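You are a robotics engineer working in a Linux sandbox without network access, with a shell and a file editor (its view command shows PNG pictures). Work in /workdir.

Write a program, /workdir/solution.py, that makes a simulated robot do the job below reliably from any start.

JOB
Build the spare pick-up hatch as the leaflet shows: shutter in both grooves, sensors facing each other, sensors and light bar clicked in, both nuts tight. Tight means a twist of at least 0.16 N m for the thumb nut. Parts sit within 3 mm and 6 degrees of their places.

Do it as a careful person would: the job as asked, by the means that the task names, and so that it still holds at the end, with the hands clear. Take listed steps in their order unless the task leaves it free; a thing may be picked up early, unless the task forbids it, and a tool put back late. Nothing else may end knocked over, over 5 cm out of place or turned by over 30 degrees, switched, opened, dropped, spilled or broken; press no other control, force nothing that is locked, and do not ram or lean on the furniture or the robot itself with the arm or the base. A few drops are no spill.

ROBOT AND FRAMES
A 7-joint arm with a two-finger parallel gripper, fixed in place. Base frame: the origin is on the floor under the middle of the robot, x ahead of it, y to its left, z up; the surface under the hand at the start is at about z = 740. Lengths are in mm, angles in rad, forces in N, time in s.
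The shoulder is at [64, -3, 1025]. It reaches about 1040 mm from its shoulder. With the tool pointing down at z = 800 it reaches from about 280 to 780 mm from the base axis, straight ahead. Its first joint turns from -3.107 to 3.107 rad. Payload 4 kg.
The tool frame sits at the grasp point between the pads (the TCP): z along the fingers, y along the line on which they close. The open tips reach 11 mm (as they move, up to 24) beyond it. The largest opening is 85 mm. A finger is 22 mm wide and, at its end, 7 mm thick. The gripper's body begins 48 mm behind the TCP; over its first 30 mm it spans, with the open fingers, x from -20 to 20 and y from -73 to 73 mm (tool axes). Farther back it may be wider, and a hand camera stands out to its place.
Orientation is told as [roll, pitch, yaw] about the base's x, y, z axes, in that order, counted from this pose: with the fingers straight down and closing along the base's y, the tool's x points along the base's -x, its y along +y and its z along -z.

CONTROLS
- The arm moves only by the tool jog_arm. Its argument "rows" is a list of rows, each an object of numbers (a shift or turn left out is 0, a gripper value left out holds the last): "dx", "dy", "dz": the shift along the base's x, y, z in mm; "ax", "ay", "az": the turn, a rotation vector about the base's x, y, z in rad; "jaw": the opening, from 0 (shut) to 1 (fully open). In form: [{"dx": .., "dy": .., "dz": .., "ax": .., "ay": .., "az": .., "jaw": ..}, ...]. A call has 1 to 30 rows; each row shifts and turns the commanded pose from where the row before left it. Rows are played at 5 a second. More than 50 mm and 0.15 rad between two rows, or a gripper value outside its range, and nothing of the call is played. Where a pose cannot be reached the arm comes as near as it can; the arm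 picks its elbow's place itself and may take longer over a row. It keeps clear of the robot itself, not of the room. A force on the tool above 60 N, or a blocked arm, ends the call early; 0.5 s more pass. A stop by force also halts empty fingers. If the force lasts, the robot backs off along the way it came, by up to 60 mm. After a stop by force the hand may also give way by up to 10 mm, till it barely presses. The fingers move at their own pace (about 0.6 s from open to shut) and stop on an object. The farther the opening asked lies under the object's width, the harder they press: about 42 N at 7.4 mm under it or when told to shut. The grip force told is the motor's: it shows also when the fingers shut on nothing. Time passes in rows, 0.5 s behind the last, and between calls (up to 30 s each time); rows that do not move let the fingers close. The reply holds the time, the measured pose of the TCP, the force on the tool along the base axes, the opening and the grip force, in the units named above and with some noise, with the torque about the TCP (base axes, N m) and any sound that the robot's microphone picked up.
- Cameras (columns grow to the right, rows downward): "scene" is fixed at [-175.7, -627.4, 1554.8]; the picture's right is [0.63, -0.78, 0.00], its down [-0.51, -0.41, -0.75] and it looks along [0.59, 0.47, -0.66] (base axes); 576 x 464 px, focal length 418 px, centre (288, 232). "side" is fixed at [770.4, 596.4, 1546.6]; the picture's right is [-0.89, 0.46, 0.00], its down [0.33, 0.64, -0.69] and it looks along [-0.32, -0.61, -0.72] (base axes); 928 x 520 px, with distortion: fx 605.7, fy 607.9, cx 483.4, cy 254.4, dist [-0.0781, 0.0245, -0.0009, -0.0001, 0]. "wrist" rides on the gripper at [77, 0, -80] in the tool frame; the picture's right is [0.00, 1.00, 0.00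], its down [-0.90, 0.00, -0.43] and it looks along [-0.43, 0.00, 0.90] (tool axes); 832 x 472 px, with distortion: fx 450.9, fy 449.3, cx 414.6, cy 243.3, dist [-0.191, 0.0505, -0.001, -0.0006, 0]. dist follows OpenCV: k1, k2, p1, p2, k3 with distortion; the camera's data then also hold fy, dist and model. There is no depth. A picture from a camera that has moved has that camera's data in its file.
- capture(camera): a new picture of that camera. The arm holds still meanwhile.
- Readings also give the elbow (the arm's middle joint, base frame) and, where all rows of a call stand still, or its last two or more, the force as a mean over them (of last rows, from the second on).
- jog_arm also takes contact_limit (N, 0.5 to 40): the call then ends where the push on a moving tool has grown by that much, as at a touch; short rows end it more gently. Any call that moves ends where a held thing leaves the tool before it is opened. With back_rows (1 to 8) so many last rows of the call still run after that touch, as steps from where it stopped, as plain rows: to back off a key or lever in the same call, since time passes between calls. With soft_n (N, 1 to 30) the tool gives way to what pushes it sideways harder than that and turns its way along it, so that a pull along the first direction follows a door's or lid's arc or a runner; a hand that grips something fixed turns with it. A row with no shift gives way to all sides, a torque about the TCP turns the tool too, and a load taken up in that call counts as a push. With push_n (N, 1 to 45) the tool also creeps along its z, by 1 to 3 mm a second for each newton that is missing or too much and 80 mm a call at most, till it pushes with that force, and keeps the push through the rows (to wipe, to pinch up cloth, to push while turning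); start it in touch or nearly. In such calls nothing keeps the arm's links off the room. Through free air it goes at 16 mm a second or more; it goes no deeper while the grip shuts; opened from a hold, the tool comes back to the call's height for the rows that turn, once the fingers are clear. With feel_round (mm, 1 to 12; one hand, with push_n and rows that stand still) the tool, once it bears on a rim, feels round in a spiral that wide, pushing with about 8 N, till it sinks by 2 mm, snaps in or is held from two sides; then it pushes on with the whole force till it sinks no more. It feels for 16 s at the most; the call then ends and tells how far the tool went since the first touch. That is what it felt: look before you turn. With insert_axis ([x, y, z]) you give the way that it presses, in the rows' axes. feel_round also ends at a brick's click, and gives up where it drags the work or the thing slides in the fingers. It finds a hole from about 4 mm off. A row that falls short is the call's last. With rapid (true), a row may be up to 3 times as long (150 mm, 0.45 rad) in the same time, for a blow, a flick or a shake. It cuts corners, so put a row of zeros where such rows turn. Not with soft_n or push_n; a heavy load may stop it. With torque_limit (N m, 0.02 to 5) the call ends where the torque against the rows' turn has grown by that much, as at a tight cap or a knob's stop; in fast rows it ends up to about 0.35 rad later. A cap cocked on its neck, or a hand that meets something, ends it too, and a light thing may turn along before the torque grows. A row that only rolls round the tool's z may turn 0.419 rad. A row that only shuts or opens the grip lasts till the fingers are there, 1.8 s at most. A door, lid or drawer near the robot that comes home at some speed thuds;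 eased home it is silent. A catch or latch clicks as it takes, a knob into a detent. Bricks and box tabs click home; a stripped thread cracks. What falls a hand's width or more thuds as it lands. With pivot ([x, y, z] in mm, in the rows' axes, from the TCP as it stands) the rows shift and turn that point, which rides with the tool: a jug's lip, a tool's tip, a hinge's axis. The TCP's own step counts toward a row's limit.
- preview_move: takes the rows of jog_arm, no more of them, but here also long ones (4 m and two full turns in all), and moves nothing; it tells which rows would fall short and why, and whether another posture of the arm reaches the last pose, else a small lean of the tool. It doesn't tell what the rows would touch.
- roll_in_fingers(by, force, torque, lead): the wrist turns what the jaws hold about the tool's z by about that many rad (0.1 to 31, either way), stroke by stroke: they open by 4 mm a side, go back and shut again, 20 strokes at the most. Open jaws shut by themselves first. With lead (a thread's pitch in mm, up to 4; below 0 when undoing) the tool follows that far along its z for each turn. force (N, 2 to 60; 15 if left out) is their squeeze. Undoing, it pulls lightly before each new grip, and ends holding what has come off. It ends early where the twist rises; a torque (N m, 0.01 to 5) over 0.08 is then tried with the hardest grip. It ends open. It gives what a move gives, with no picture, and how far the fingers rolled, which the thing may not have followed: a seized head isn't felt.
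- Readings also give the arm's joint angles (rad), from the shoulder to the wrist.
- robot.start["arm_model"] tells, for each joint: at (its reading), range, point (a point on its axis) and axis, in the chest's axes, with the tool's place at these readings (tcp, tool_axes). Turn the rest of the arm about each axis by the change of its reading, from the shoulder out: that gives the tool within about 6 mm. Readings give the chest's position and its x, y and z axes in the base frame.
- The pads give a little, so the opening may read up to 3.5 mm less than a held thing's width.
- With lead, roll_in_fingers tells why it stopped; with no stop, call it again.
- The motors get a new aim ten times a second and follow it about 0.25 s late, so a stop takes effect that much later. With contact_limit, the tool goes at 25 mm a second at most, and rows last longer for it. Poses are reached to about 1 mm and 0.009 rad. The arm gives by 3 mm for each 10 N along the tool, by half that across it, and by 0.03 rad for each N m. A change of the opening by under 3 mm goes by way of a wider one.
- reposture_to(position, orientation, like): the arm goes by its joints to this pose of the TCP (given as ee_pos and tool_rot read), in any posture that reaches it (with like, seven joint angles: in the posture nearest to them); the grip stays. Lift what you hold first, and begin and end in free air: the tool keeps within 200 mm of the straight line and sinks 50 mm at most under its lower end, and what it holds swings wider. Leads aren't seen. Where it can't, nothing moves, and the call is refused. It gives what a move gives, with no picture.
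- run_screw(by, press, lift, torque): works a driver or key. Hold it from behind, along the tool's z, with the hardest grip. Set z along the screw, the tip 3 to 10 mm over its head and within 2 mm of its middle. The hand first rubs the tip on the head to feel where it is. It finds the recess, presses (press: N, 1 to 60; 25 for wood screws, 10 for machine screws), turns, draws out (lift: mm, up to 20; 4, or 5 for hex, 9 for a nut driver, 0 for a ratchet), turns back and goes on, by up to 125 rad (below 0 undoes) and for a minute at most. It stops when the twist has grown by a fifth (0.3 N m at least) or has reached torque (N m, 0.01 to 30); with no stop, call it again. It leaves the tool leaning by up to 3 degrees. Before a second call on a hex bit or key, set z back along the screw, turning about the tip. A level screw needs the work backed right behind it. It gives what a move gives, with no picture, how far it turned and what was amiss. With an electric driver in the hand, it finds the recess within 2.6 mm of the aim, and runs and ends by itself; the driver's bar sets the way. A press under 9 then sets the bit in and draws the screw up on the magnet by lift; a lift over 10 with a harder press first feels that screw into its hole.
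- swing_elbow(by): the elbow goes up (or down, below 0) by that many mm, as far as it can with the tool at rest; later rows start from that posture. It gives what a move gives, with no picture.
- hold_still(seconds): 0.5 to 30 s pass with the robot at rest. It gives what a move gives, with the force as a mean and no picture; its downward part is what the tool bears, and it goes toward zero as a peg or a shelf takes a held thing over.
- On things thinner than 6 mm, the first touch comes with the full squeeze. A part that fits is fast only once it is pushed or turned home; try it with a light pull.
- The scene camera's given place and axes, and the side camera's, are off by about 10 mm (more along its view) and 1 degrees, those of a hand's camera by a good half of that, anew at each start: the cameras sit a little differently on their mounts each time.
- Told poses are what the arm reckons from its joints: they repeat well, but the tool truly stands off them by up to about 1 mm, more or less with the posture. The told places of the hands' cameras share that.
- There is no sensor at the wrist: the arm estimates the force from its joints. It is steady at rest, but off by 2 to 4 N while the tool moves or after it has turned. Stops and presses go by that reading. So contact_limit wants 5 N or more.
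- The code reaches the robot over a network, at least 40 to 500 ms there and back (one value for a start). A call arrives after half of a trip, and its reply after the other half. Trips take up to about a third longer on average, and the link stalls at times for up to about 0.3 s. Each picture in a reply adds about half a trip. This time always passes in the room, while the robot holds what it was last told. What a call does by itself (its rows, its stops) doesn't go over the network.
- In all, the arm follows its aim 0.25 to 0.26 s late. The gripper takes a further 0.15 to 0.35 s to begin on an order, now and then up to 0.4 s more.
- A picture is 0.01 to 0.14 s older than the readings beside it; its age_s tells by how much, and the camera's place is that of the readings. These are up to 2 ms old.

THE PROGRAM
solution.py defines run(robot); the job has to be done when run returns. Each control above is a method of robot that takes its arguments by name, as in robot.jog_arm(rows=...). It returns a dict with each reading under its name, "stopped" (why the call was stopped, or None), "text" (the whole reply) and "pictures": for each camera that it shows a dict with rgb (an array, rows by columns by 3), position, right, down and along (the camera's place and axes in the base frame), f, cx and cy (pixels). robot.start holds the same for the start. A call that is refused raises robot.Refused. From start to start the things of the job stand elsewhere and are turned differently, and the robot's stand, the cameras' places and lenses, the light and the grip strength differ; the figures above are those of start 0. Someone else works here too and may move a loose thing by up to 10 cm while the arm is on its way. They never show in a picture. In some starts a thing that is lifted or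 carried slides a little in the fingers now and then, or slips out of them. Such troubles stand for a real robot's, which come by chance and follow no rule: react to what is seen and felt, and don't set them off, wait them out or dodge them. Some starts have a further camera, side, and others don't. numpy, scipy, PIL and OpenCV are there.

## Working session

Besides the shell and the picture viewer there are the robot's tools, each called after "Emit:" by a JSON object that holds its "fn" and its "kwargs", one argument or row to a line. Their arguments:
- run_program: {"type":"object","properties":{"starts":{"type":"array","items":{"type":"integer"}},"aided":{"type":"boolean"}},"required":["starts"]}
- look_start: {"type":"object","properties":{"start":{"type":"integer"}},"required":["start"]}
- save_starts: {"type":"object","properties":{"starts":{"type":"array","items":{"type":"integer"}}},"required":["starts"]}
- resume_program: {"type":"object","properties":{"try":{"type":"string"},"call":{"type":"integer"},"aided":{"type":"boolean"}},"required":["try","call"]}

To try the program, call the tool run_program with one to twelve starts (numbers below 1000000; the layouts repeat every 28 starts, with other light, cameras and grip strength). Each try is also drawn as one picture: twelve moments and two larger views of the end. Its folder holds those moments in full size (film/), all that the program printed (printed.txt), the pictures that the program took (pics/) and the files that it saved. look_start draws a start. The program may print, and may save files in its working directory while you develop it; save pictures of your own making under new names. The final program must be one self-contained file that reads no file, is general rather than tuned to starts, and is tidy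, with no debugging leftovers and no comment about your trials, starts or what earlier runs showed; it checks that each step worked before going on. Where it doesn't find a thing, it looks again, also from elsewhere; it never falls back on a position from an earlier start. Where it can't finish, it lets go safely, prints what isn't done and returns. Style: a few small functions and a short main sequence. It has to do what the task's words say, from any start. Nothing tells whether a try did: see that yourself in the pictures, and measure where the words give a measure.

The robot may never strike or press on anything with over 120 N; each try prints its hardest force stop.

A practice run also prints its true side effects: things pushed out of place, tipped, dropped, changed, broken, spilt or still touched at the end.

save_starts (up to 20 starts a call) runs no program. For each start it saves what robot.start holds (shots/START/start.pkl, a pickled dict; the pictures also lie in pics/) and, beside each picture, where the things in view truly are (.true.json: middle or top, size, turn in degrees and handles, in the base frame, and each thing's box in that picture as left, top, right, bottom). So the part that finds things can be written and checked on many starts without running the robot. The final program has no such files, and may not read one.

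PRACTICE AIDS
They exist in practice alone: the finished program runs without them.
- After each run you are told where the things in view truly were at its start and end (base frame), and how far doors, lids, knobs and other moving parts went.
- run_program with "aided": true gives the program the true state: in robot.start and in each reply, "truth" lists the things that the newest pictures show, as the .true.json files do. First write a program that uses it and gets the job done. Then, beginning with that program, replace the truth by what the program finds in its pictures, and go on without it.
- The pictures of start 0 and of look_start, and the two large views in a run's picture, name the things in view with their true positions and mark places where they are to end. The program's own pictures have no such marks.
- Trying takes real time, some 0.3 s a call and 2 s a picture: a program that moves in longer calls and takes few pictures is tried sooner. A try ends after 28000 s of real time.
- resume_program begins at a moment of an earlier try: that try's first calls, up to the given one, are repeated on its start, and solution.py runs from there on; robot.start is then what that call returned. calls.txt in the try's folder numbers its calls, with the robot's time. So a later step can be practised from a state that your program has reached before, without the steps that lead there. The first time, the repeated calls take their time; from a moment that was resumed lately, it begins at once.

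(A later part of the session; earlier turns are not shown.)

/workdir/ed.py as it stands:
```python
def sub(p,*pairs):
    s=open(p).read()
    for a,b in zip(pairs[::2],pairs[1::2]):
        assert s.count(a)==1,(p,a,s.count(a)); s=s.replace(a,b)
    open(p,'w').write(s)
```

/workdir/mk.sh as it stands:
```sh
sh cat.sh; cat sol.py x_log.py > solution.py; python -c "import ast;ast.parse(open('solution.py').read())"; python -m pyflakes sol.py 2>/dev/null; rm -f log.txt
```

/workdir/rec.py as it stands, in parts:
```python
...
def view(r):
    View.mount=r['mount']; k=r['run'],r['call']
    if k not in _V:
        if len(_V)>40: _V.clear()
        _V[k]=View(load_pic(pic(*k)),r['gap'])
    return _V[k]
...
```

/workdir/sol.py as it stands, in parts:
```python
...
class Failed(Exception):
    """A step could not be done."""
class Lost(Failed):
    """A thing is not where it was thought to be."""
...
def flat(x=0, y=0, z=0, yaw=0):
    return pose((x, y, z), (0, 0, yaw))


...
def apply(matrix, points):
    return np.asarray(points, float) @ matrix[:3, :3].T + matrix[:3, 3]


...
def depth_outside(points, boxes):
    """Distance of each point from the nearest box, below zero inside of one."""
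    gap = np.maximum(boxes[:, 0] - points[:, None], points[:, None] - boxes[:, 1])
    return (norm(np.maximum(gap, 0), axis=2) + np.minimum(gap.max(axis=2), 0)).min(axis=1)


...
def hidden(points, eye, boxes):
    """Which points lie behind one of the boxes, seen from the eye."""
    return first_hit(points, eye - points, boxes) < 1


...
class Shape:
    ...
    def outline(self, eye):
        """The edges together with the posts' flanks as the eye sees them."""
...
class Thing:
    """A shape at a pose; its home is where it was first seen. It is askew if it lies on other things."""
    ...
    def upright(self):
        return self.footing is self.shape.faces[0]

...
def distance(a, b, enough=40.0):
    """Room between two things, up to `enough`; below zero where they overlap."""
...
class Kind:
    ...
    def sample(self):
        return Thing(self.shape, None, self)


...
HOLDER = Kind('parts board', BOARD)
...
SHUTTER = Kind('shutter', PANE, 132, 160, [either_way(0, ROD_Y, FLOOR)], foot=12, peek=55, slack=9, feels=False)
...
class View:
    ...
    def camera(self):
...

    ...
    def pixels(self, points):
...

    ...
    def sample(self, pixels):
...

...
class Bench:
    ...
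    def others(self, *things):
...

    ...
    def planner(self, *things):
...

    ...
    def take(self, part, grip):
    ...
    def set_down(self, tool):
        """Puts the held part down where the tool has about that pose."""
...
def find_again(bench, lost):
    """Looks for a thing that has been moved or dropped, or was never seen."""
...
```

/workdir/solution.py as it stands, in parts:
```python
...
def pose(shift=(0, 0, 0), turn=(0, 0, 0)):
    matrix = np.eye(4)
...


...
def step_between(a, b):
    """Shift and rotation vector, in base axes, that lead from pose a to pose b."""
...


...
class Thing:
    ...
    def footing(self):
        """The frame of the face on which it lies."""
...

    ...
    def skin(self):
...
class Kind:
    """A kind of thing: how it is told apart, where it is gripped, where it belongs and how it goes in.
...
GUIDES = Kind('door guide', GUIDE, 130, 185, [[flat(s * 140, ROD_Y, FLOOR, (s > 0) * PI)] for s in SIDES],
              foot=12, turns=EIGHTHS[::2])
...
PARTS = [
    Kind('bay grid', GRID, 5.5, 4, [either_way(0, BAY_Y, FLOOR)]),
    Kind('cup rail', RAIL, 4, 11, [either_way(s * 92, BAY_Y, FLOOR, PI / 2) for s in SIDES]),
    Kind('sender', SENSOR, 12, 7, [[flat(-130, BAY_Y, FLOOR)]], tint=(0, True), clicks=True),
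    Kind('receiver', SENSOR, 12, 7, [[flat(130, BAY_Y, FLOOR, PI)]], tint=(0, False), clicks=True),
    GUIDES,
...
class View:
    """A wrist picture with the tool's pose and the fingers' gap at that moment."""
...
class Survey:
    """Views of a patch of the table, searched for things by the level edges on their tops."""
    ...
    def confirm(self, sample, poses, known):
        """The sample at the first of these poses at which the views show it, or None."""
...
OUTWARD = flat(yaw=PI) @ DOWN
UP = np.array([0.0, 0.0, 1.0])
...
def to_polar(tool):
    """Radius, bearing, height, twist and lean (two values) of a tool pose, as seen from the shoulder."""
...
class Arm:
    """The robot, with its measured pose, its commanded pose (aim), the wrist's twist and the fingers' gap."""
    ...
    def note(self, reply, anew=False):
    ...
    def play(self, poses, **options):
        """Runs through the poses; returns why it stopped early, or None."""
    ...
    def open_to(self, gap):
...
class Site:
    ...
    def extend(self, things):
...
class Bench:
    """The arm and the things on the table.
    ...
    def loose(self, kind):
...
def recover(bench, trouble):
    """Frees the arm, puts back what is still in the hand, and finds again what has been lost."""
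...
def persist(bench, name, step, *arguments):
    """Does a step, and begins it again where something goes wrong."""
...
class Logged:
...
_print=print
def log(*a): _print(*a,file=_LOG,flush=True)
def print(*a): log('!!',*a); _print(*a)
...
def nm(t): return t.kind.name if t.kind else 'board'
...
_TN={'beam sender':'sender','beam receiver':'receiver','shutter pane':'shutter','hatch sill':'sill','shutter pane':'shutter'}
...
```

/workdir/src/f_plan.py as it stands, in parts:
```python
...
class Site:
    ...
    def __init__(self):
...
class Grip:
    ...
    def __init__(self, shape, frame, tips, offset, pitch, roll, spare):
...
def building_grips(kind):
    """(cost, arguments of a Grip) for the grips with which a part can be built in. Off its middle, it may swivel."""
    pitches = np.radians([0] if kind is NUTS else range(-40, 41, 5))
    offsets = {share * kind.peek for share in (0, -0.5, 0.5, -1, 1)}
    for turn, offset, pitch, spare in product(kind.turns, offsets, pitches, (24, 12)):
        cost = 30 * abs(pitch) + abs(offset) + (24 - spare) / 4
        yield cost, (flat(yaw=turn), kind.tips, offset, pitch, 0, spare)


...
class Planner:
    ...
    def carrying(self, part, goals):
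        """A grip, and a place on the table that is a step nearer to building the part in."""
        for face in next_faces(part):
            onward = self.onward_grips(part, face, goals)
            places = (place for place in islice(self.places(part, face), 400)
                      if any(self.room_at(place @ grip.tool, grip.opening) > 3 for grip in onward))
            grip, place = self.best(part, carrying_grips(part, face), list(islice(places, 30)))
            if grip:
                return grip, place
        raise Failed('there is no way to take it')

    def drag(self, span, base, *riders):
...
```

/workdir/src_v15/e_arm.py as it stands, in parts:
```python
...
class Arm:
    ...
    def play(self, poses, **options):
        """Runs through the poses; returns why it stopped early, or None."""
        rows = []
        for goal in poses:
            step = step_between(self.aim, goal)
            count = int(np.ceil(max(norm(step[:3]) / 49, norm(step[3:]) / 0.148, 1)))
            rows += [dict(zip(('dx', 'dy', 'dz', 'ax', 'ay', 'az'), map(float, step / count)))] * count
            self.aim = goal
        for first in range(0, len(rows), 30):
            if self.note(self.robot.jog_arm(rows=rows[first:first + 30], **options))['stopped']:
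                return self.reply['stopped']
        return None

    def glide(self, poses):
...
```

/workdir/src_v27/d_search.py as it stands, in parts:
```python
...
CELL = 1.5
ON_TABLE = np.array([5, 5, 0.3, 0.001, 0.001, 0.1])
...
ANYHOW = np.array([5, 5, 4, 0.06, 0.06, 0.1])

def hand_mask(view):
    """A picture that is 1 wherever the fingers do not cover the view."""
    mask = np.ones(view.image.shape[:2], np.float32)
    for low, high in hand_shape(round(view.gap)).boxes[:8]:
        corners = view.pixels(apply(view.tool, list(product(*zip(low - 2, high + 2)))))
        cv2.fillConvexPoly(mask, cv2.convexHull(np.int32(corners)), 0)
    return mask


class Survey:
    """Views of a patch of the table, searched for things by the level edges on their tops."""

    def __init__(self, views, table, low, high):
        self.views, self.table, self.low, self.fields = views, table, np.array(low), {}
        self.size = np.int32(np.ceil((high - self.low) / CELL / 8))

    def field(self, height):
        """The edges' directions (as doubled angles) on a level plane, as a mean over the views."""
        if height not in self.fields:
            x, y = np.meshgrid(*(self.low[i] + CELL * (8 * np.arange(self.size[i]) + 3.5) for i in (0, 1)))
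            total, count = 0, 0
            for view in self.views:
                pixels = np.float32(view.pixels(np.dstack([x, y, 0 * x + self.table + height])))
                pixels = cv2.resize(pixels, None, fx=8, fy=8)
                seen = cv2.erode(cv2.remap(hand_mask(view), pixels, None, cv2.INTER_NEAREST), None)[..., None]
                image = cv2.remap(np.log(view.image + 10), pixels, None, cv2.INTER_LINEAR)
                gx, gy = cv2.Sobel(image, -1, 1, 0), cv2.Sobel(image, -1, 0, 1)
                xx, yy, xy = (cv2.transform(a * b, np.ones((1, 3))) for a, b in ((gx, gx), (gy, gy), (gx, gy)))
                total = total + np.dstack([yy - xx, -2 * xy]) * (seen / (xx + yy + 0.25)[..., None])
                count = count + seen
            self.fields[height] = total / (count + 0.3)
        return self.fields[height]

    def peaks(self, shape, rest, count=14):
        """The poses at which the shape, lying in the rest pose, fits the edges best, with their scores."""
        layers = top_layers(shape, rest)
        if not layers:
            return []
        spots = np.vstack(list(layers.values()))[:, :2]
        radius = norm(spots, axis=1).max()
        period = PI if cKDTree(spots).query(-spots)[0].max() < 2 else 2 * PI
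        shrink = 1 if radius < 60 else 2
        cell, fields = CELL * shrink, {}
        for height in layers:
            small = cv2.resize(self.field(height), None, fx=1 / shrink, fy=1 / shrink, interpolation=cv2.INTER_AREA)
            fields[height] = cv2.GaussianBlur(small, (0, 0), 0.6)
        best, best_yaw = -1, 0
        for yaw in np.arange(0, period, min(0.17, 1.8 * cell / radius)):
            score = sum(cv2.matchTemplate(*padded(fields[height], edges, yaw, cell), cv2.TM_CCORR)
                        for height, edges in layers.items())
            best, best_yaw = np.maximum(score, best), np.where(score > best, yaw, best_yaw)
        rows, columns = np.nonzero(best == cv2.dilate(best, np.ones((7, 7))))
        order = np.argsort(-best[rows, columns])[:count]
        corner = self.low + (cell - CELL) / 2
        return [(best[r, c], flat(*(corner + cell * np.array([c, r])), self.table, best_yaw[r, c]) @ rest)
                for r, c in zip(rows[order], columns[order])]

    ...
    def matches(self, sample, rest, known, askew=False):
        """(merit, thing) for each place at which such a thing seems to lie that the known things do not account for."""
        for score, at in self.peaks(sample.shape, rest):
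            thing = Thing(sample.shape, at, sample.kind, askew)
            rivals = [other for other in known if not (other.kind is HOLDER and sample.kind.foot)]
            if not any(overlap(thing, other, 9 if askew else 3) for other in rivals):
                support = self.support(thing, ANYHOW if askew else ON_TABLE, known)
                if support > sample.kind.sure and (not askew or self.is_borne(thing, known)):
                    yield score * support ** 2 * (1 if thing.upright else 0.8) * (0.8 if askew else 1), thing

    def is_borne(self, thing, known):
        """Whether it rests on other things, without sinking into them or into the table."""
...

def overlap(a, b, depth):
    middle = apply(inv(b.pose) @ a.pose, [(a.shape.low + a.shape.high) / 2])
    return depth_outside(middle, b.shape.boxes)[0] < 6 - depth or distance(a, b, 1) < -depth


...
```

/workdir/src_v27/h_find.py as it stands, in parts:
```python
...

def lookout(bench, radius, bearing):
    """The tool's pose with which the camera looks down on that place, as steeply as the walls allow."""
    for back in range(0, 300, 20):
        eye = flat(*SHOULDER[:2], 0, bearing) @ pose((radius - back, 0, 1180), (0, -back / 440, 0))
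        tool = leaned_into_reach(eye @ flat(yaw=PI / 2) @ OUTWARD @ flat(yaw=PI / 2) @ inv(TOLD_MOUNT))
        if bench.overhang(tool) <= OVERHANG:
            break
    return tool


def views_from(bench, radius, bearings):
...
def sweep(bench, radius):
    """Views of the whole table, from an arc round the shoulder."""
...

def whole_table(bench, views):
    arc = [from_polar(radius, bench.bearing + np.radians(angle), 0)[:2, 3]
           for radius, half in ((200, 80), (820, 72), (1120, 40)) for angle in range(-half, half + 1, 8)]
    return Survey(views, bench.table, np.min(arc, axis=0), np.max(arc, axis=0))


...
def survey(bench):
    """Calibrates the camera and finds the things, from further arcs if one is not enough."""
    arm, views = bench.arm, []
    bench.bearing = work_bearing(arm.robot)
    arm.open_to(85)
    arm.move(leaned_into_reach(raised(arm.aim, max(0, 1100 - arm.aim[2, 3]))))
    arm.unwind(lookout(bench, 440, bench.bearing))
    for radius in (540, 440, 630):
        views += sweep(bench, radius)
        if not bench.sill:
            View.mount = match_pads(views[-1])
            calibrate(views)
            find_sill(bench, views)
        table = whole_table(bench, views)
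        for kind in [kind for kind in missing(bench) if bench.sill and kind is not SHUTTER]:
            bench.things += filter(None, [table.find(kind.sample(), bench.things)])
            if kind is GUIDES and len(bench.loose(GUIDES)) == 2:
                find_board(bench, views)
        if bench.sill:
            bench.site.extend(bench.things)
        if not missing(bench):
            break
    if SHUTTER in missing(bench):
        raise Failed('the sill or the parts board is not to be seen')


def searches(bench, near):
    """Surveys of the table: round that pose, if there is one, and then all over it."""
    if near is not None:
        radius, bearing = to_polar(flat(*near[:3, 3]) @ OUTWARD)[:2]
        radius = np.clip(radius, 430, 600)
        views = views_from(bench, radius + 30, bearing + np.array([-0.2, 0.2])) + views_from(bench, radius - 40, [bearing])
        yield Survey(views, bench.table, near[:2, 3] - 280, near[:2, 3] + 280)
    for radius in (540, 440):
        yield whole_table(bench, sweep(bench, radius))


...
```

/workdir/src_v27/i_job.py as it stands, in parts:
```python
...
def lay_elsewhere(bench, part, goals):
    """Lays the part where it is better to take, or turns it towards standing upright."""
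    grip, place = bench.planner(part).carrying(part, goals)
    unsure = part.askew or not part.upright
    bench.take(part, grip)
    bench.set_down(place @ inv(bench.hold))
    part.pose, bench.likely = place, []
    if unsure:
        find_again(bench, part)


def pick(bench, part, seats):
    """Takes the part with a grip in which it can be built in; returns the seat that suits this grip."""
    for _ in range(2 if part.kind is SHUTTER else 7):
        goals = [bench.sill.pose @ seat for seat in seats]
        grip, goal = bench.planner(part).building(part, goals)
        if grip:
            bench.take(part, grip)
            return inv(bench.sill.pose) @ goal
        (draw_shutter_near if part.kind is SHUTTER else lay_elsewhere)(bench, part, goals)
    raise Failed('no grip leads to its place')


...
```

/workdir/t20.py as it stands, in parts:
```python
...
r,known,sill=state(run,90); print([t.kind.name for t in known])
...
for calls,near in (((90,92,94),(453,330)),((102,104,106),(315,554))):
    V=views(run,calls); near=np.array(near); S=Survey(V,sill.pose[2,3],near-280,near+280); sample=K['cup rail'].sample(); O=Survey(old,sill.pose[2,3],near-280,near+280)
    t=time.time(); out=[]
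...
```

```bash
cd /workdir && python - <<'E'
from ed import sub
sub('src/f_plan.py',"""can be built in. Off its middle, it may swivel.\"\"\"
""","""can be built in: at its middle, lest it swivel.\"\"\"
""","""    offsets = {share * kind.peek for share in (0, -0.5, 0.5, -1, 1)}
    for turn, offset, pitch, spare in product(kind.turns, offsets, pitches, (24, 12)):
        cost = 30 * abs(pitch) + abs(offset) + (24 - spare) / 4
        yield cost, (flat(yaw=turn), kind.tips, offset, pitch, 0, spare)
""","""    for turn, pitch, spare in product(kind.turns, pitches, (24, 12)):
        yield 30 * abs(pitch) + (24 - spare) / 4, (flat(yaw=turn), kind.tips, 0, pitch, 0, spare)
""","""        \"\"\"A grip, and a place on the table that is a step nearer to building the part in.\"\"\"
""","""        \"\"\"A grip, and a place on the table that is a step nearer to building the part in; or None.\"\"\"
""","""        raise Failed('there is no way to take it')
""","""        return None
""")
sub('src/i_job.py',"""    \"\"\"Lays the part where it is better to take, or turns it towards standing upright.\"\"\"
    grip, place = bench.planner(part).carrying(part, goals)
    unsure = part.askew or not part.upright
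    bench.take(part, grip)
    bench.set_down(place @ inv(bench.hold))
    part.pose, bench.likely = place, []
    if unsure:
        find_again(bench, part)
""","""    \"\"\"Lays the part where it is better to take, or turns it towards standing upright. Tells whether there was a way.\"\"\"
    plan = bench.planner(part).carrying(part, goals)
    if plan:
        (grip, place), unsure = plan, part.askew or not part.upright
        bench.take(part, grip)
        bench.set_down(place @ inv(bench.hold))
        part.pose, bench.likely = place, []
        if unsure:
            find_again(bench, part)
    return bool(plan)


def make_handy(bench, part, goals):
    \"\"\"Lays the part elsewhere or, if it is hemmed in, one of the loose parts beside it.\"\"\"
    if lay_elsewhere(bench, part, goals):
        return
    for other in sorted(bench.others(part), key=lambda other: distance(part, other)):
        if distance(part, other) < 25 and other.kind.seats and other.kind is not SHUTTER:
            if lay_elsewhere(bench, other, [bench.sill.pose @ seat for seat in other.kind.seats[-1]]):
                return
    raise Lost('there is no way to take it', part)
""","else lay_elsewhere)(bench","else make_handy)(bench")
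sub('src/d_search.py','''def hand_mask(view):
    """A picture that is 1 wherever the fingers do not cover the view."""
''','''def open_mask(view, known):
    """A picture that is 0 on the fingers and along the edges of the known things, and 1 elsewhere."""
''','''np.int32(corners)), 0)
    return mask
''','''np.int32(corners)), 0)
    for thing in known:
        eye = apply(inv(thing.pose), view.camera[:3, 3])
        points = np.vstack([thing.shape.outline(eye), thing.shape.creases])[:, :3]
        for pixel in view.pixels(apply(thing.pose, points[~hidden(points, eye, thing.shape.cover)])):
            cv2.circle(mask, np.int32(np.round(pixel)), 2, 0, -1)
    return mask
''','''    def __init__(self, views, table, low, high):
''','''    def __init__(self, views, table, low, high, known=()):
''','''        self.size = np.int32(np.ceil((high - self.low) / CELL / 8))
''','''        self.size, self.masks = np.int32(np.ceil((high - self.low) / CELL / 8)), [open_mask(view, known) for view in views]
''',"            for view in self.views:\n                pixels = np.float32","            for view, mask in zip(self.views, self.masks):\n                pixels = np.float32","cv2.remap(hand_mask(view),","cv2.remap(mask,",
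"def peaks(self, shape, rest, count=14):","def peaks(self, shape, rest, count=80):",
'''        for score, at in self.peaks(sample.shape, rest):
            thing = Thing(sample.shape, at, sample.kind, askew)
            rivals = [other for other in known if not (other.kind is HOLDER and sample.kind.foot)]
            if not any(overlap(thing, other, 9 if askew else 3) for other in rivals):
                support = self.support(thing, ANYHOW if askew else ON_TABLE, known)
                if support > sample.kind.sure and (not askew or self.is_borne(thing, known)):
                    yield score * support ** 2 * (1 if thing.upright else 0.8) * (0.8 if askew else 1), thing
''','''        rivals = [other for other in known if not (other.kind is HOLDER and sample.kind.foot)]
        guesses = ((score, Thing(sample.shape, at, sample.kind, askew)) for score, at in self.peaks(sample.shape, rest))
        for score, thing in islice((guess for guess in guesses if has_place(guess[1], rivals)), 8):
            support = self.support(thing, ANYHOW if askew else ON_TABLE, known)
            if support > sample.kind.sure and (not askew or self.is_borne(thing, known)):
                yield score * support ** 2 * (1 if thing.upright else 0.8) * (0.8 if askew else 1), thing
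''','''def overlap(a, b, depth):
    middle = apply(inv(b.pose) @ a.pose, [(a.shape.low + a.shape.high) / 2])
    return depth_outside(middle, b.shape.boxes)[0] < 6 - depth or distance(a, b, 1) < -depth
''','''def has_place(thing, others):
    """Whether it could lie about there: not deep in another thing and, if askew, on top of one."""
    depth, middle = 9 if thing.askew else 3, apply(thing.pose, [(thing.shape.low + thing.shape.high) / 2])
    if any(depth_outside(apply(inv(other.pose), middle), other.shape.boxes)[0] < 6 - depth for other in others):
        return False
    return -depth <= min((distance(thing, other, 8) for other in others), default=8) < (8 if thing.askew else np.inf)
''')
E
sh cat.sh; cat t8.py | head -30; sed -i 's/near-280,near+280); sample/near-280,near+280,known); sample/' t20.py; timeout 500 python t20.py | cut -c1-300
```

```text
from dev import *
from sol import *
import sol,time,glob,sys,pickle
from tw import world
np.set_printoptions(precision=2,suppress=True,linewidth=200)
class FA: 
    def __init__(s): s.robot=None; s.aim=np.eye(4); s.aim[2,3]=1200; s.gap=85
    def __getattr__(s,n): return lambda *a,**k:None
def sweeps(d):
    fs=sorted(glob.glob(f'runs/{d}/pics/*wrist.png'))[1:]; V=[]
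    for f in fs[:27]:
        v=View(load_pic(f),85.3)
        if abs((v.tool@TOLD_MOUNT)[2,3]-1180)>5: break
        V.append(v)
    return [V[i:i+9] for i in range(0,len(V)-8,9)]
def offline(d):
    View.mount=TOLD_MOUNT; S=sweeps(d); W=world(int(d.split('start')[1])%28); t0=time.time()
    b=Bench.__new__(Bench); b.arm=FA(); b.things=[]; b.table=740.; b.sill=b.held=None; b.site=Site()
    c=S[0][4].camera; sol.work_bearing=lambda r:np.arctan2(c[1,3],c[0,3]-60); sol.leaned_into_reach=lambda t:t
    n=[0]
    def sw(b,r):
        n[0]+=1
        if n[0]>1: o.append('sweep for '+str([k.name for k in missing(b)]))
        if n[0]>len(S): raise Failed('no more')
        return S[n[0]-1]
    sol.sweep=sw
    o=[]
    try: survey(b)
    except Failed as e: o.append(str(e))
    for th in b.things:
['sill', 'leaflet', 'head bar', 'door guide', 'door guide', 'parts board', 'shutter', 'light bar', 'sender', 'receiver', 'thumb nut', 'thumb nut']
15.131468534469604
0.21 0 [0. 1. 0.] [567. 245. 749.] 0.98 0.24
0.208 0 [-0. -1. -0.] [566. 245. 749.] 0.98 0.23
0.134 0 [-0. -0. -1.] [570. 249. 749.] 0.79 0.22
0.102 0 [0. 0. 1.] [700. 432. 749.] 0.71 0.25
0.098 0 [-0. -1. -0.] [579. 258. 749.] 0.74 0.28
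0.097 0 [0. 1. 0.] [579. 258. 749.] 0.73 0.28
0.094 0 [0. 0. 1.] [566. 245. 749.] 0.66 0.19
[(np.float32(0.3), array([342., 121.])), (np.float32(0.29), array([522., 418.])), (np.float32(0.29), array([561., 250.])), (np.float32(0.28), array([586., 359.])), (np.float32(0.28), array([390.,  73.])), (np.float32(0.28), array([370.,  93.])), (np.float32(0.26), array([691., 430.])), (np.float32(0
13.732344388961792
[(np.float32(0.28), array([521., 417.])), (np.float32(0.27), array([290., 607.])), (np.float32(0.26), array([279., 621.])), (np.float32(0.25), array([275., 627.])), (np.float32(0.24), array([533., 427.])), (np.float32(0.2), array([111., 353.])), (np.float32(0.19), array([ 73., 341.])), (np.float32(0
```

```bash
cd /workdir && python - <<'E'
from ed import sub
s=open('src/h_find.py').read()
i=s.index('def searches(')
s=s[:i]+'''def survey_round(bench, spot, half):
    """A survey of the square round that spot. The fingers hide the lower bearings, so the views lean that way."""
    radius, bearing = to_polar(flat(*spot) @ OUTWARD)[:2]
    radius, views = np.clip(radius, 440, 590), []
    for farther, aside in ((40, -0.9), (-50, -0.35), (40, 0.2)):
        views += views_from(bench, radius + farther, [bearing + aside * half / radius])
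    return Survey(views, bench.table, spot - half, spot + half, bench.things)


def searches(bench, near):
    """Surveys of the table: round that pose, if there is one, and then all over it."""
    if near is not None:
        yield survey_round(bench, near[:2, 3], 280)
    for radius in RADII:
        yield whole_table(bench, sweep(bench, radius), bench.things)


def find_again(bench, lost):
    """Looks for a thing that has been moved or dropped, or was never seen. A find is checked in fresh views."""
    known = bench.things = bench.others(lost)
    bench.arm.open_to(85)
    for table in searches(bench, lost.pose):
        is_part = lost is not bench.sill
        found = table.confirm(lost, bench.likely if is_part else (), known)
        guess = None if found else table.find(lost, known, fallen=is_part)
        if guess:
            found = survey_round(bench, guess.skin[:, :2].mean(axis=0), 200).find(lost, known, fallen=is_part)
        if found:
            lost.pose, lost.askew, bench.things = found.pose, found.askew, known + [lost]
            bench.site.extend([lost])
            return lost
    raise Failed(f'no {lost.kind.name} is to be seen')
'''
open('src/h_find.py','w').write(s)
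sub('src/h_find.py',"def whole_table(bench, views):","def whole_table(bench, views, known=()):","np.max(arc, axis=0))","np.max(arc, axis=0), known)",
"for radius in (540, 440, 630):","for radius in RADII:","def lookout(","RADII = (540, 440, 630)\n\n\ndef lookout(")
E
cat > x6.py <<'E'

# drop experiment
_rng=np.random.default_rng(int(abs(hash(str(_time.time())))%100000))
_dropped=set(); _pending=[False]; _DR=open('drops.pkl','wb')
_insert=insert
def insert(bench,seat):
    if bench.held.kind is not SHUTTER and id(bench.held) not in _dropped:
        _dropped.add(id(bench.held)); _pending[0]=True
    return _insert(bench,seat)
_glide=Arm.glide
def glide(self,poses):
    if not _pending[0]: return _glide(self,poses)
    _pending[0]=False; k=int(_rng.uniform(.15,1)*len(poses)); n=max(k-4,0)
    if n: self.play(poses[:n])
    rows=[]
    for i,g in enumerate(poses[n:k+3]):
        st=step_between(self.aim,g); c=int(np.ceil(max(norm(st[:3])/49,norm(st[3:])/.148,1))); rows+=[dict(zip(('dx','dy','dz','ax','ay','az'),map(float,st/c)),**({'jaw':1.0} if n+i>=k-2 else {}))]*c; self.aim=g
    self.note(self.robot.jog_arm(rows=rows[:30]),anew=True); self.open_to(85); log('DROP at',self.pose[:3,3].round(),self.sounds[-1:])
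    raise Failed('dropped')
Arm.glide=glide
def tighten(bench): pass
_find=Survey.find
def find(self,sample,known,fallen=False):
    t=_time.process_time(); r=_find(self,sample,known,fallen)
    if fallen:
        b=_B[0]; T=[(t['centre'],t.get('tilt')) for t in b.arm.robot.last if _TN.get(t['name'],t['name'])==nm(sample)]
        log('  search call',b.arm.robot.n,len(self.views),'->',r and (r.skin.mean(0).round(),r.footing[:3,2],r.askew),'truth',T,f'{_time.process_time()-t:.0f}s')
        _pk.dump(dict(call=b.arm.robot.n,n=len(self.views),low=self.low,size=self.size,name=nm(sample),known=[(nm(t),t.pose) for t in known],seated=list(_SEATED),mount=View.mount,table=b.table,truth=T,found=r and (r.pose,r.askew)),_DR); _DR.flush()
    return r
Survey.find=find
_B=[]
def run(robot):
    robot=Logged(robot); bench=Bench(robot); _B.append(bench)
    try:
        survey(bench)
        for kind in PARTS:
            for seats in kind.seats:
                try: persist(bench,kind.name,add_part,kind,seats)
                except Failed as e:
                    print('GIVEN UP',kind.name,e)
                    with suppress(Failed): recover(bench,None)
                    if kind in (GUIDES,): return
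                    if kind.name=='head bar': return
                    bad=[t for t in bench.loose(kind) if id(t) in _dropped]
                    for t in bad: t.kind=Kind('junk',t.shape)
    except Exception:
        import traceback; log(traceback.format_exc()); _print(traceback.format_exc()[-300:])
    finally: log('wall',round(_time.time()-robot.t0),'sim',robot.t,'cpu',round(_time.process_time()),'calls',robot.n,'pics',robot.pics)
E
sh mk.sh; cat x6.py >> solution.py; python -m pyflakes solution.py 2>/dev/null; timeout 400 python t8.py 027_start34 027_start46 027_start42 027_start48 | cut -c1-400
```

```text
027_start34 65s 740.7 sill:0.9 leaflet:130.1 bar:0.8 guide:0.8 guide:0.9 board:1.5 shutter:2.9 grid:1.7 bar:0.7 rail:0.7 rail:1.6 sender:0.8 receiver:0.7 nut:1.4 nut:1.0
027_start46 59s 741.0 sill:0.9 leaflet:189.7 bar:1.4 guide:1.4 guide:0.6 board:0.6 shutter:1.3 grid:4.6!!(0) bar:2.8 rail:1.5 rail:2.0 sender:1.4 receiver:1.2 nut:1.0 nut:0.9
027_start42 63s 740.8 sill:1.6 leaflet:999.0 bar:1.3 guide:2.1 guide:1.5 board:2.6 shutter:2.2 grid:1.9 bar:1.8 rail:1.1 rail:1.3 sender:2.1 receiver:2.1 nut:1.9 nut:1.6
027_start48 53s 739.4 sill:2.6 leaflet:76.0 bar:2.8 guide:2.2 guide:1.8 board:2.8 shutter:0.8 grid:2.4 bar:4.3!!(-0) rail:2.1 rail:2.1 sender:2.2 receiver:1.6 nut:2.7 nut:2.5
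```

Emit:
{"fn": "run_program", "kwargs": {
  "starts": [33,41,50,55],
  "aided": true
}}

```text
start 33: the program ran to its end; ended at 2117 s after 818 calls; force stops 0; side effects: none; picture: runs/028_start33/film.png
truly, at the start (base frame, mm): hatch sill middle [396.0, 383.0, 839.0], turned 26.0 degrees; door guide middle [146.0, 698.0, 832.0], turned -123.0 degrees; cup rail middle [542.0, 88.0, 747.0], turned 57.0 degrees; door guide middle [211.0, 637.0, 832.0], turned -143.0 degrees; cup rail middle [728.0, 191.0, 747.0], turned -49.0 degrees; bay grid middle [867.0, 193.0, 746.0], turned 51.0 degrees; shutter pane middle [223.0, 714.0, 828.0], turned -43.0 degrees; head bar middle [530.0, 202.0, 751.0], turned 43.0 degrees; beam sender middle [301.0, 560.0, 756.0], turned 72.0 degrees; beam receiver middle [137.0, 408.0, 756.0], turned 143.0 degrees; thumb nut middle [210.0, 504.0, 746.0], turned -110.0 degrees; thumb nut middle [174.0, 435.0, 746.0], turned -117.0 degrees; light bar middle [620.0, 209.0, 748.0], turned 36.0 degrees
truly, at the end (base frame, mm): hatch sill middle [396.0, 383.0, 839.0], turned 26.0 degrees; door guide middle [242.0, 381.0, 833.0], turned 26.0 degrees; cup rail middle [486.0, 407.0, 760.0], turned 25.0 degrees; door guide middle [495.0, 502.0, 833.0], turned -155.0 degrees; cup rail middle [320.0, 327.0, 760.0], turned -155.0 degrees; bay grid middle [403.0, 367.0, 759.0], turned 26.0 degrees; shutter pane middle [368.0, 442.0, 829.0], turned -155.0 degrees; head bar middle [368.0, 442.0, 924.0], turned 25.0 degrees; beam sender middle [152.0, 76.0, 58.0], turned 87.0 degrees; beam receiver middle [519.0, 422.0, 769.0], turned 26.0 degrees; thumb nut middle [239.0, 380.0, 943.0], turned -156.0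 degrees; thumb nut middle [119.0, 194.0, 52.0], turned -88.0 degrees; light bar middle [395.0, 413.0, 768.0], turned 25.0 degrees; hatch leaflet middle [752.0, 487.0, 873.0], turned -52.0 degrees
bay grid: dropped
cup rail: dropped
cup rail: dropped
sender: the fingers missed it
sender: dropped
GIVEN UP sender no sender is to be seen
receiver: dropped
door guide: dropped
door guide: dropped
door guide: stopped in row 7: the held thing left the tool; the commanded pose is now the measured one
head bar: dropped
head bar: it does not sit in its place
thumb nut: dropped
thumb nut: dropped
thumb nut: stopped in row 9: the held thing left the tool; the commanded pose is now the measured one
thumb nut: it is not where it was seen
thumb nut: the arm did not get where it was sent
thumb nut: the arm did not get where it was sent
thumb nut: the arm did not get where it was sent
GIVEN UP thumb nut stopped in row 2: the arm was blocked (arm near the robot's body); the commanded pose is now the measured one
light bar: dropped
er: after(r,*a,**k)
              ~~~~~^^^^^^^^^^
  File "solution.py", line 1677, in <lambda>
    _traced(Planner,'carrying',after=lambda r,*a:log('  fetch to',show(r[1])))
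                                                                       ~^^^
TypeError: 'NoneType' object is not subscriptable

start 41: the program ran to its end; ended at 1751 s after 624 calls; force stops 0; side effects: hatch guide1 was dropped, not set down; hatch rail1 was dropped, not set down; hatch rail0 was dropped, not set down; hatch guide0 was dropped, not set down; picture: runs/028_start41/film.png
truly, at the start (base frame, mm): hatch sill middle [449.0, -67.0, 839.0], turned -89.0 degrees; door guide middle [422.0, 284.0, 832.0], turned -162.0 degrees; cup rail middle [571.0, -404.0, 747.0], turned 87.0 degrees; door guide middle [435.0, 196.0, 832.0], turned 178.0 degrees; cup rail middle [624.0, -499.0, 747.0], turned 16.0 degrees; bay grid middle [356.0, -431.0, 746.0], turned 124.0 degrees; shutter pane middle [492.0, 250.0, 828.0], turned -82.0 degrees; head bar middle [427.0, -320.0, 751.0], turned -178.0 degrees; beam sender middle [655.0, 186.0, 756.0], turned -88.0 degrees; beam receiver middle [284.0, 181.0, 756.0], turned -69.0 degrees; thumb nut middle [321.0, 264.0, 746.0], turned 32.0 degrees; thumb nut middle [308.0, 90.0, 746.0], turned 175.0 degrees; light bar middle [626.0, -5.0, 748.0], turned -122.0 degrees; parts board middle [459.0, 245.0, 761.0], turned -82.0 degrees
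truly, at the end (base frame, mm): hatch sill middle [449.0, -67.0, 839.0], turned -89.0 degrees; door guide middle [390.0, 167.0, 761.0], turned -132.0 degrees; cup rail middle [427.0, 31.0, 760.0], turned 103.0 degrees; door guide middle [510.0, 73.0, 833.0], turned -88.0 degrees; cup rail middle [433.0, -160.0, 760.0], turned 92.0 degrees; bay grid middle [432.0, -68.0, 759.0], turned 92.0 degrees; shutter pane middle [494.0, 252.0, 828.0], turned -81.0 degrees; head bar middle [427.0, -320.0, 751.0], turned -178.0 degrees; beam sender middle [428.0, 61.0, 769.0], turned -88.0 degrees; beam receiver middle [434.0, -196.0, 769.0], turned -89.0 degrees; thumb nut middle [321.0, 264.0, 746.0], turned 32.0 degrees; thumb nut middle [308.0, 90.0, 746.0], turned 175.0 degrees; light bar middle [626.0, -5.0, 748.0], turned -122.0 degrees; parts board middle [459.0, 245.0, 761.0], turned -82.0 degrees
bay grid: dropped
cup rail: dropped
GIVEN UP cup rail no cup rail is to be seen
cup rail: dropped
sender: dropped
receiver: dropped
door guide: dropped
door guide: dropped
door guide: it is not where it was seen
door guide: it is not where it was seen
door guide: it is not where it was seen
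door guide: it is not where it was seen
door guide: it is not where it was seen
door guide: it is not where it was seen
door guide: it is not where it was seen
GIVEN UP door guide the door guide could not be put in its place

start 50: the program ran to its end; ended at 193 s after 82 calls; force stops 0; side effects: none; picture: runs/028_start50/film.png
truly, at the start (base frame, mm): hatch sill middle [482.0, 251.0, 839.0], turned -111.0 degrees; door guide middle [269.0, 648.0, 832.0], turned -145.0 degrees; cup rail middle [728.0, -137.0, 747.0], turned -4.0 degrees; door guide middle [307.0, 567.0, 832.0], turned -165.0 degrees; cup rail middle [669.0, 401.0, 747.0], turned 47.0 degrees; bay grid middle [629.0, -20.0, 746.0], turned 49.0 degrees; shutter pane middle [346.0, 635.0, 828.0], turned -65.0 degrees; head bar middle [680.0, 131.0, 751.0], turned 45.0 degrees; beam sender middle [567.0, 557.0, 756.0], turned -153.0 degrees; beam receiver middle [432.0, 490.0, 756.0], turned -100.0 degrees; thumb nut middle [311.0, 360.0, 746.0], turned 176.0 degrees; thumb nut middle [156.0, 446.0, 746.0], turned -126.0 degrees; light bar middle [821.0, 27.0, 748.0], turned -25.0 degrees
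truly, at the end (base frame, mm): hatch sill middle [482.0, 251.0, 839.0], turned -111.0 degrees; door guide middle [269.0, 648.0, 832.0], turned -145.0 degrees; cup rail middle [510.0, 353.0, 764.0], turned 68.0 degrees; door guide middle [307.0, 567.0, 832.0], turned -165.0 degrees; cup rail middle [669.0, 401.0, 747.0], turned 47.0 degrees; bay grid middle [465.0, 258.0, 759.0], turned 69.0 degrees; shutter pane middle [346.0, 635.0, 828.0], turned -65.0 degrees; head bar middle [680.0, 131.0, 751.0], turned 45.0 degrees; beam sender middle [567.0, 557.0, 756.0], turned -153.0 degrees; beam receiver middle [432.0, 490.0, 756.0], turned -100.0 degrees; thumb nut middle [311.0, 360.0, 746.0], turned 176.0 degrees; thumb nut middle [156.0, 446.0, 746.0], turned -126.0 degrees; light bar middle [821.0, 27.0, 748.0], turned -25.0 degrees; hatch leaflet middle [879.0, 386.0, 873.0], turned -49.0 degrees
bay grid: dropped
cup rail: dropped
er: after(r,*a,**k)
              ~~~~~^^^^^^^^^^
  File "solution.py", line 1677, in <lambda>
    _traced(Planner,'carrying',after=lambda r,*a:log('  fetch to',show(r[1])))
                                                                       ~^^^
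TypeError: 'NoneType' object is not subscriptable

start 55: the program ran to its end; ended at 2301 s after 831 calls; force stops 0; side effects: hatch rail0 was dropped, not set down; hatch head was dropped, not set down; hatch rail1 was dropped, not set down; picture: runs/028_start55/film.png
truly, at the start (base frame, mm): hatch sill middle [473.0, 237.0, 839.0], turned -42.0 degrees; door guide middle [191.0, 546.0, 832.0], turned -144.0 degrees; cup rail middle [574.0, 408.0, 747.0], turned -49.0 degrees; door guide middle [229.0, 466.0, 832.0], turned -164.0 degrees; cup rail middle [843.0, 87.0, 747.0], turned -135.0 degrees; bay grid middle [681.0, -68.0, 746.0], turned -33.0 degrees; shutter pane middle [268.0, 534.0, 828.0], turned -64.0 degrees; head bar middle [591.0, 71.0, 751.0], turned 46.0 degrees; beam sender middle [72.0, 404.0, 756.0], turned 60.0 degrees; beam receiver middle [241.0, 257.0, 756.0], turned -62.0 degrees; thumb nut middle [185.0, 330.0, 746.0], turned -107.0 degrees; thumb nut middle [396.0, 589.0, 746.0], turned 114.0 degrees; light bar middle [577.0, -20.0, 748.0], turned -135.0 degrees
truly, at the end (base frame, mm): hatch sill middle [473.0, 237.0, 839.0], turned -42.0 degrees; door guide middle [413.0, 381.0, 833.0], turned -42.0 degrees; cup rail middle [393.0, 285.0, 760.0], turned 137.0 degrees; door guide middle [621.0, 191.0, 833.0], turned 139.0 degrees; cup rail middle [530.0, 162.0, 760.0], turned 137.0 degrees; bay grid middle [462.0, 224.0, 759.0], turned -42.0 degrees; shutter pane middle [491.0, 298.0, 770.0], turned -171.0 degrees; head bar middle [572.0, 27.0, 751.0], turned 25.0 degrees; beam sender middle [366.0, 311.0, 769.0], turned -42.0 degrees; beam receiver middle [556.0, 138.0, 769.0], turned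 -43.0 degrees; thumb nut middle [185.0, 330.0, 746.0], turned -107.0 degrees; thumb nut middle [396.0, 589.0, 746.0], turned 114.0 degrees; light bar middle [577.0, -28.0, 748.0], turned -140.0 degrees
bay grid: dropped
bay grid: stopped in row 8: the held thing left the tool; the commanded pose is now the measured one
cup rail: dropped
cup rail: dropped
sender: dropped
receiver: dropped
door guide: dropped
door guide: dropped
door guide: it has slipped out of the fingers
shutter: it does not go into its place
shutter: it is not where it was seen
shutter: it does not go into its place
shutter: stopped in row 30: the held thing left the tool; the commanded pose is now the measured one
GIVEN UP shutter no shutter is to be seen
head bar: dropped
GIVEN UP head bar no head bar is to be seen
```

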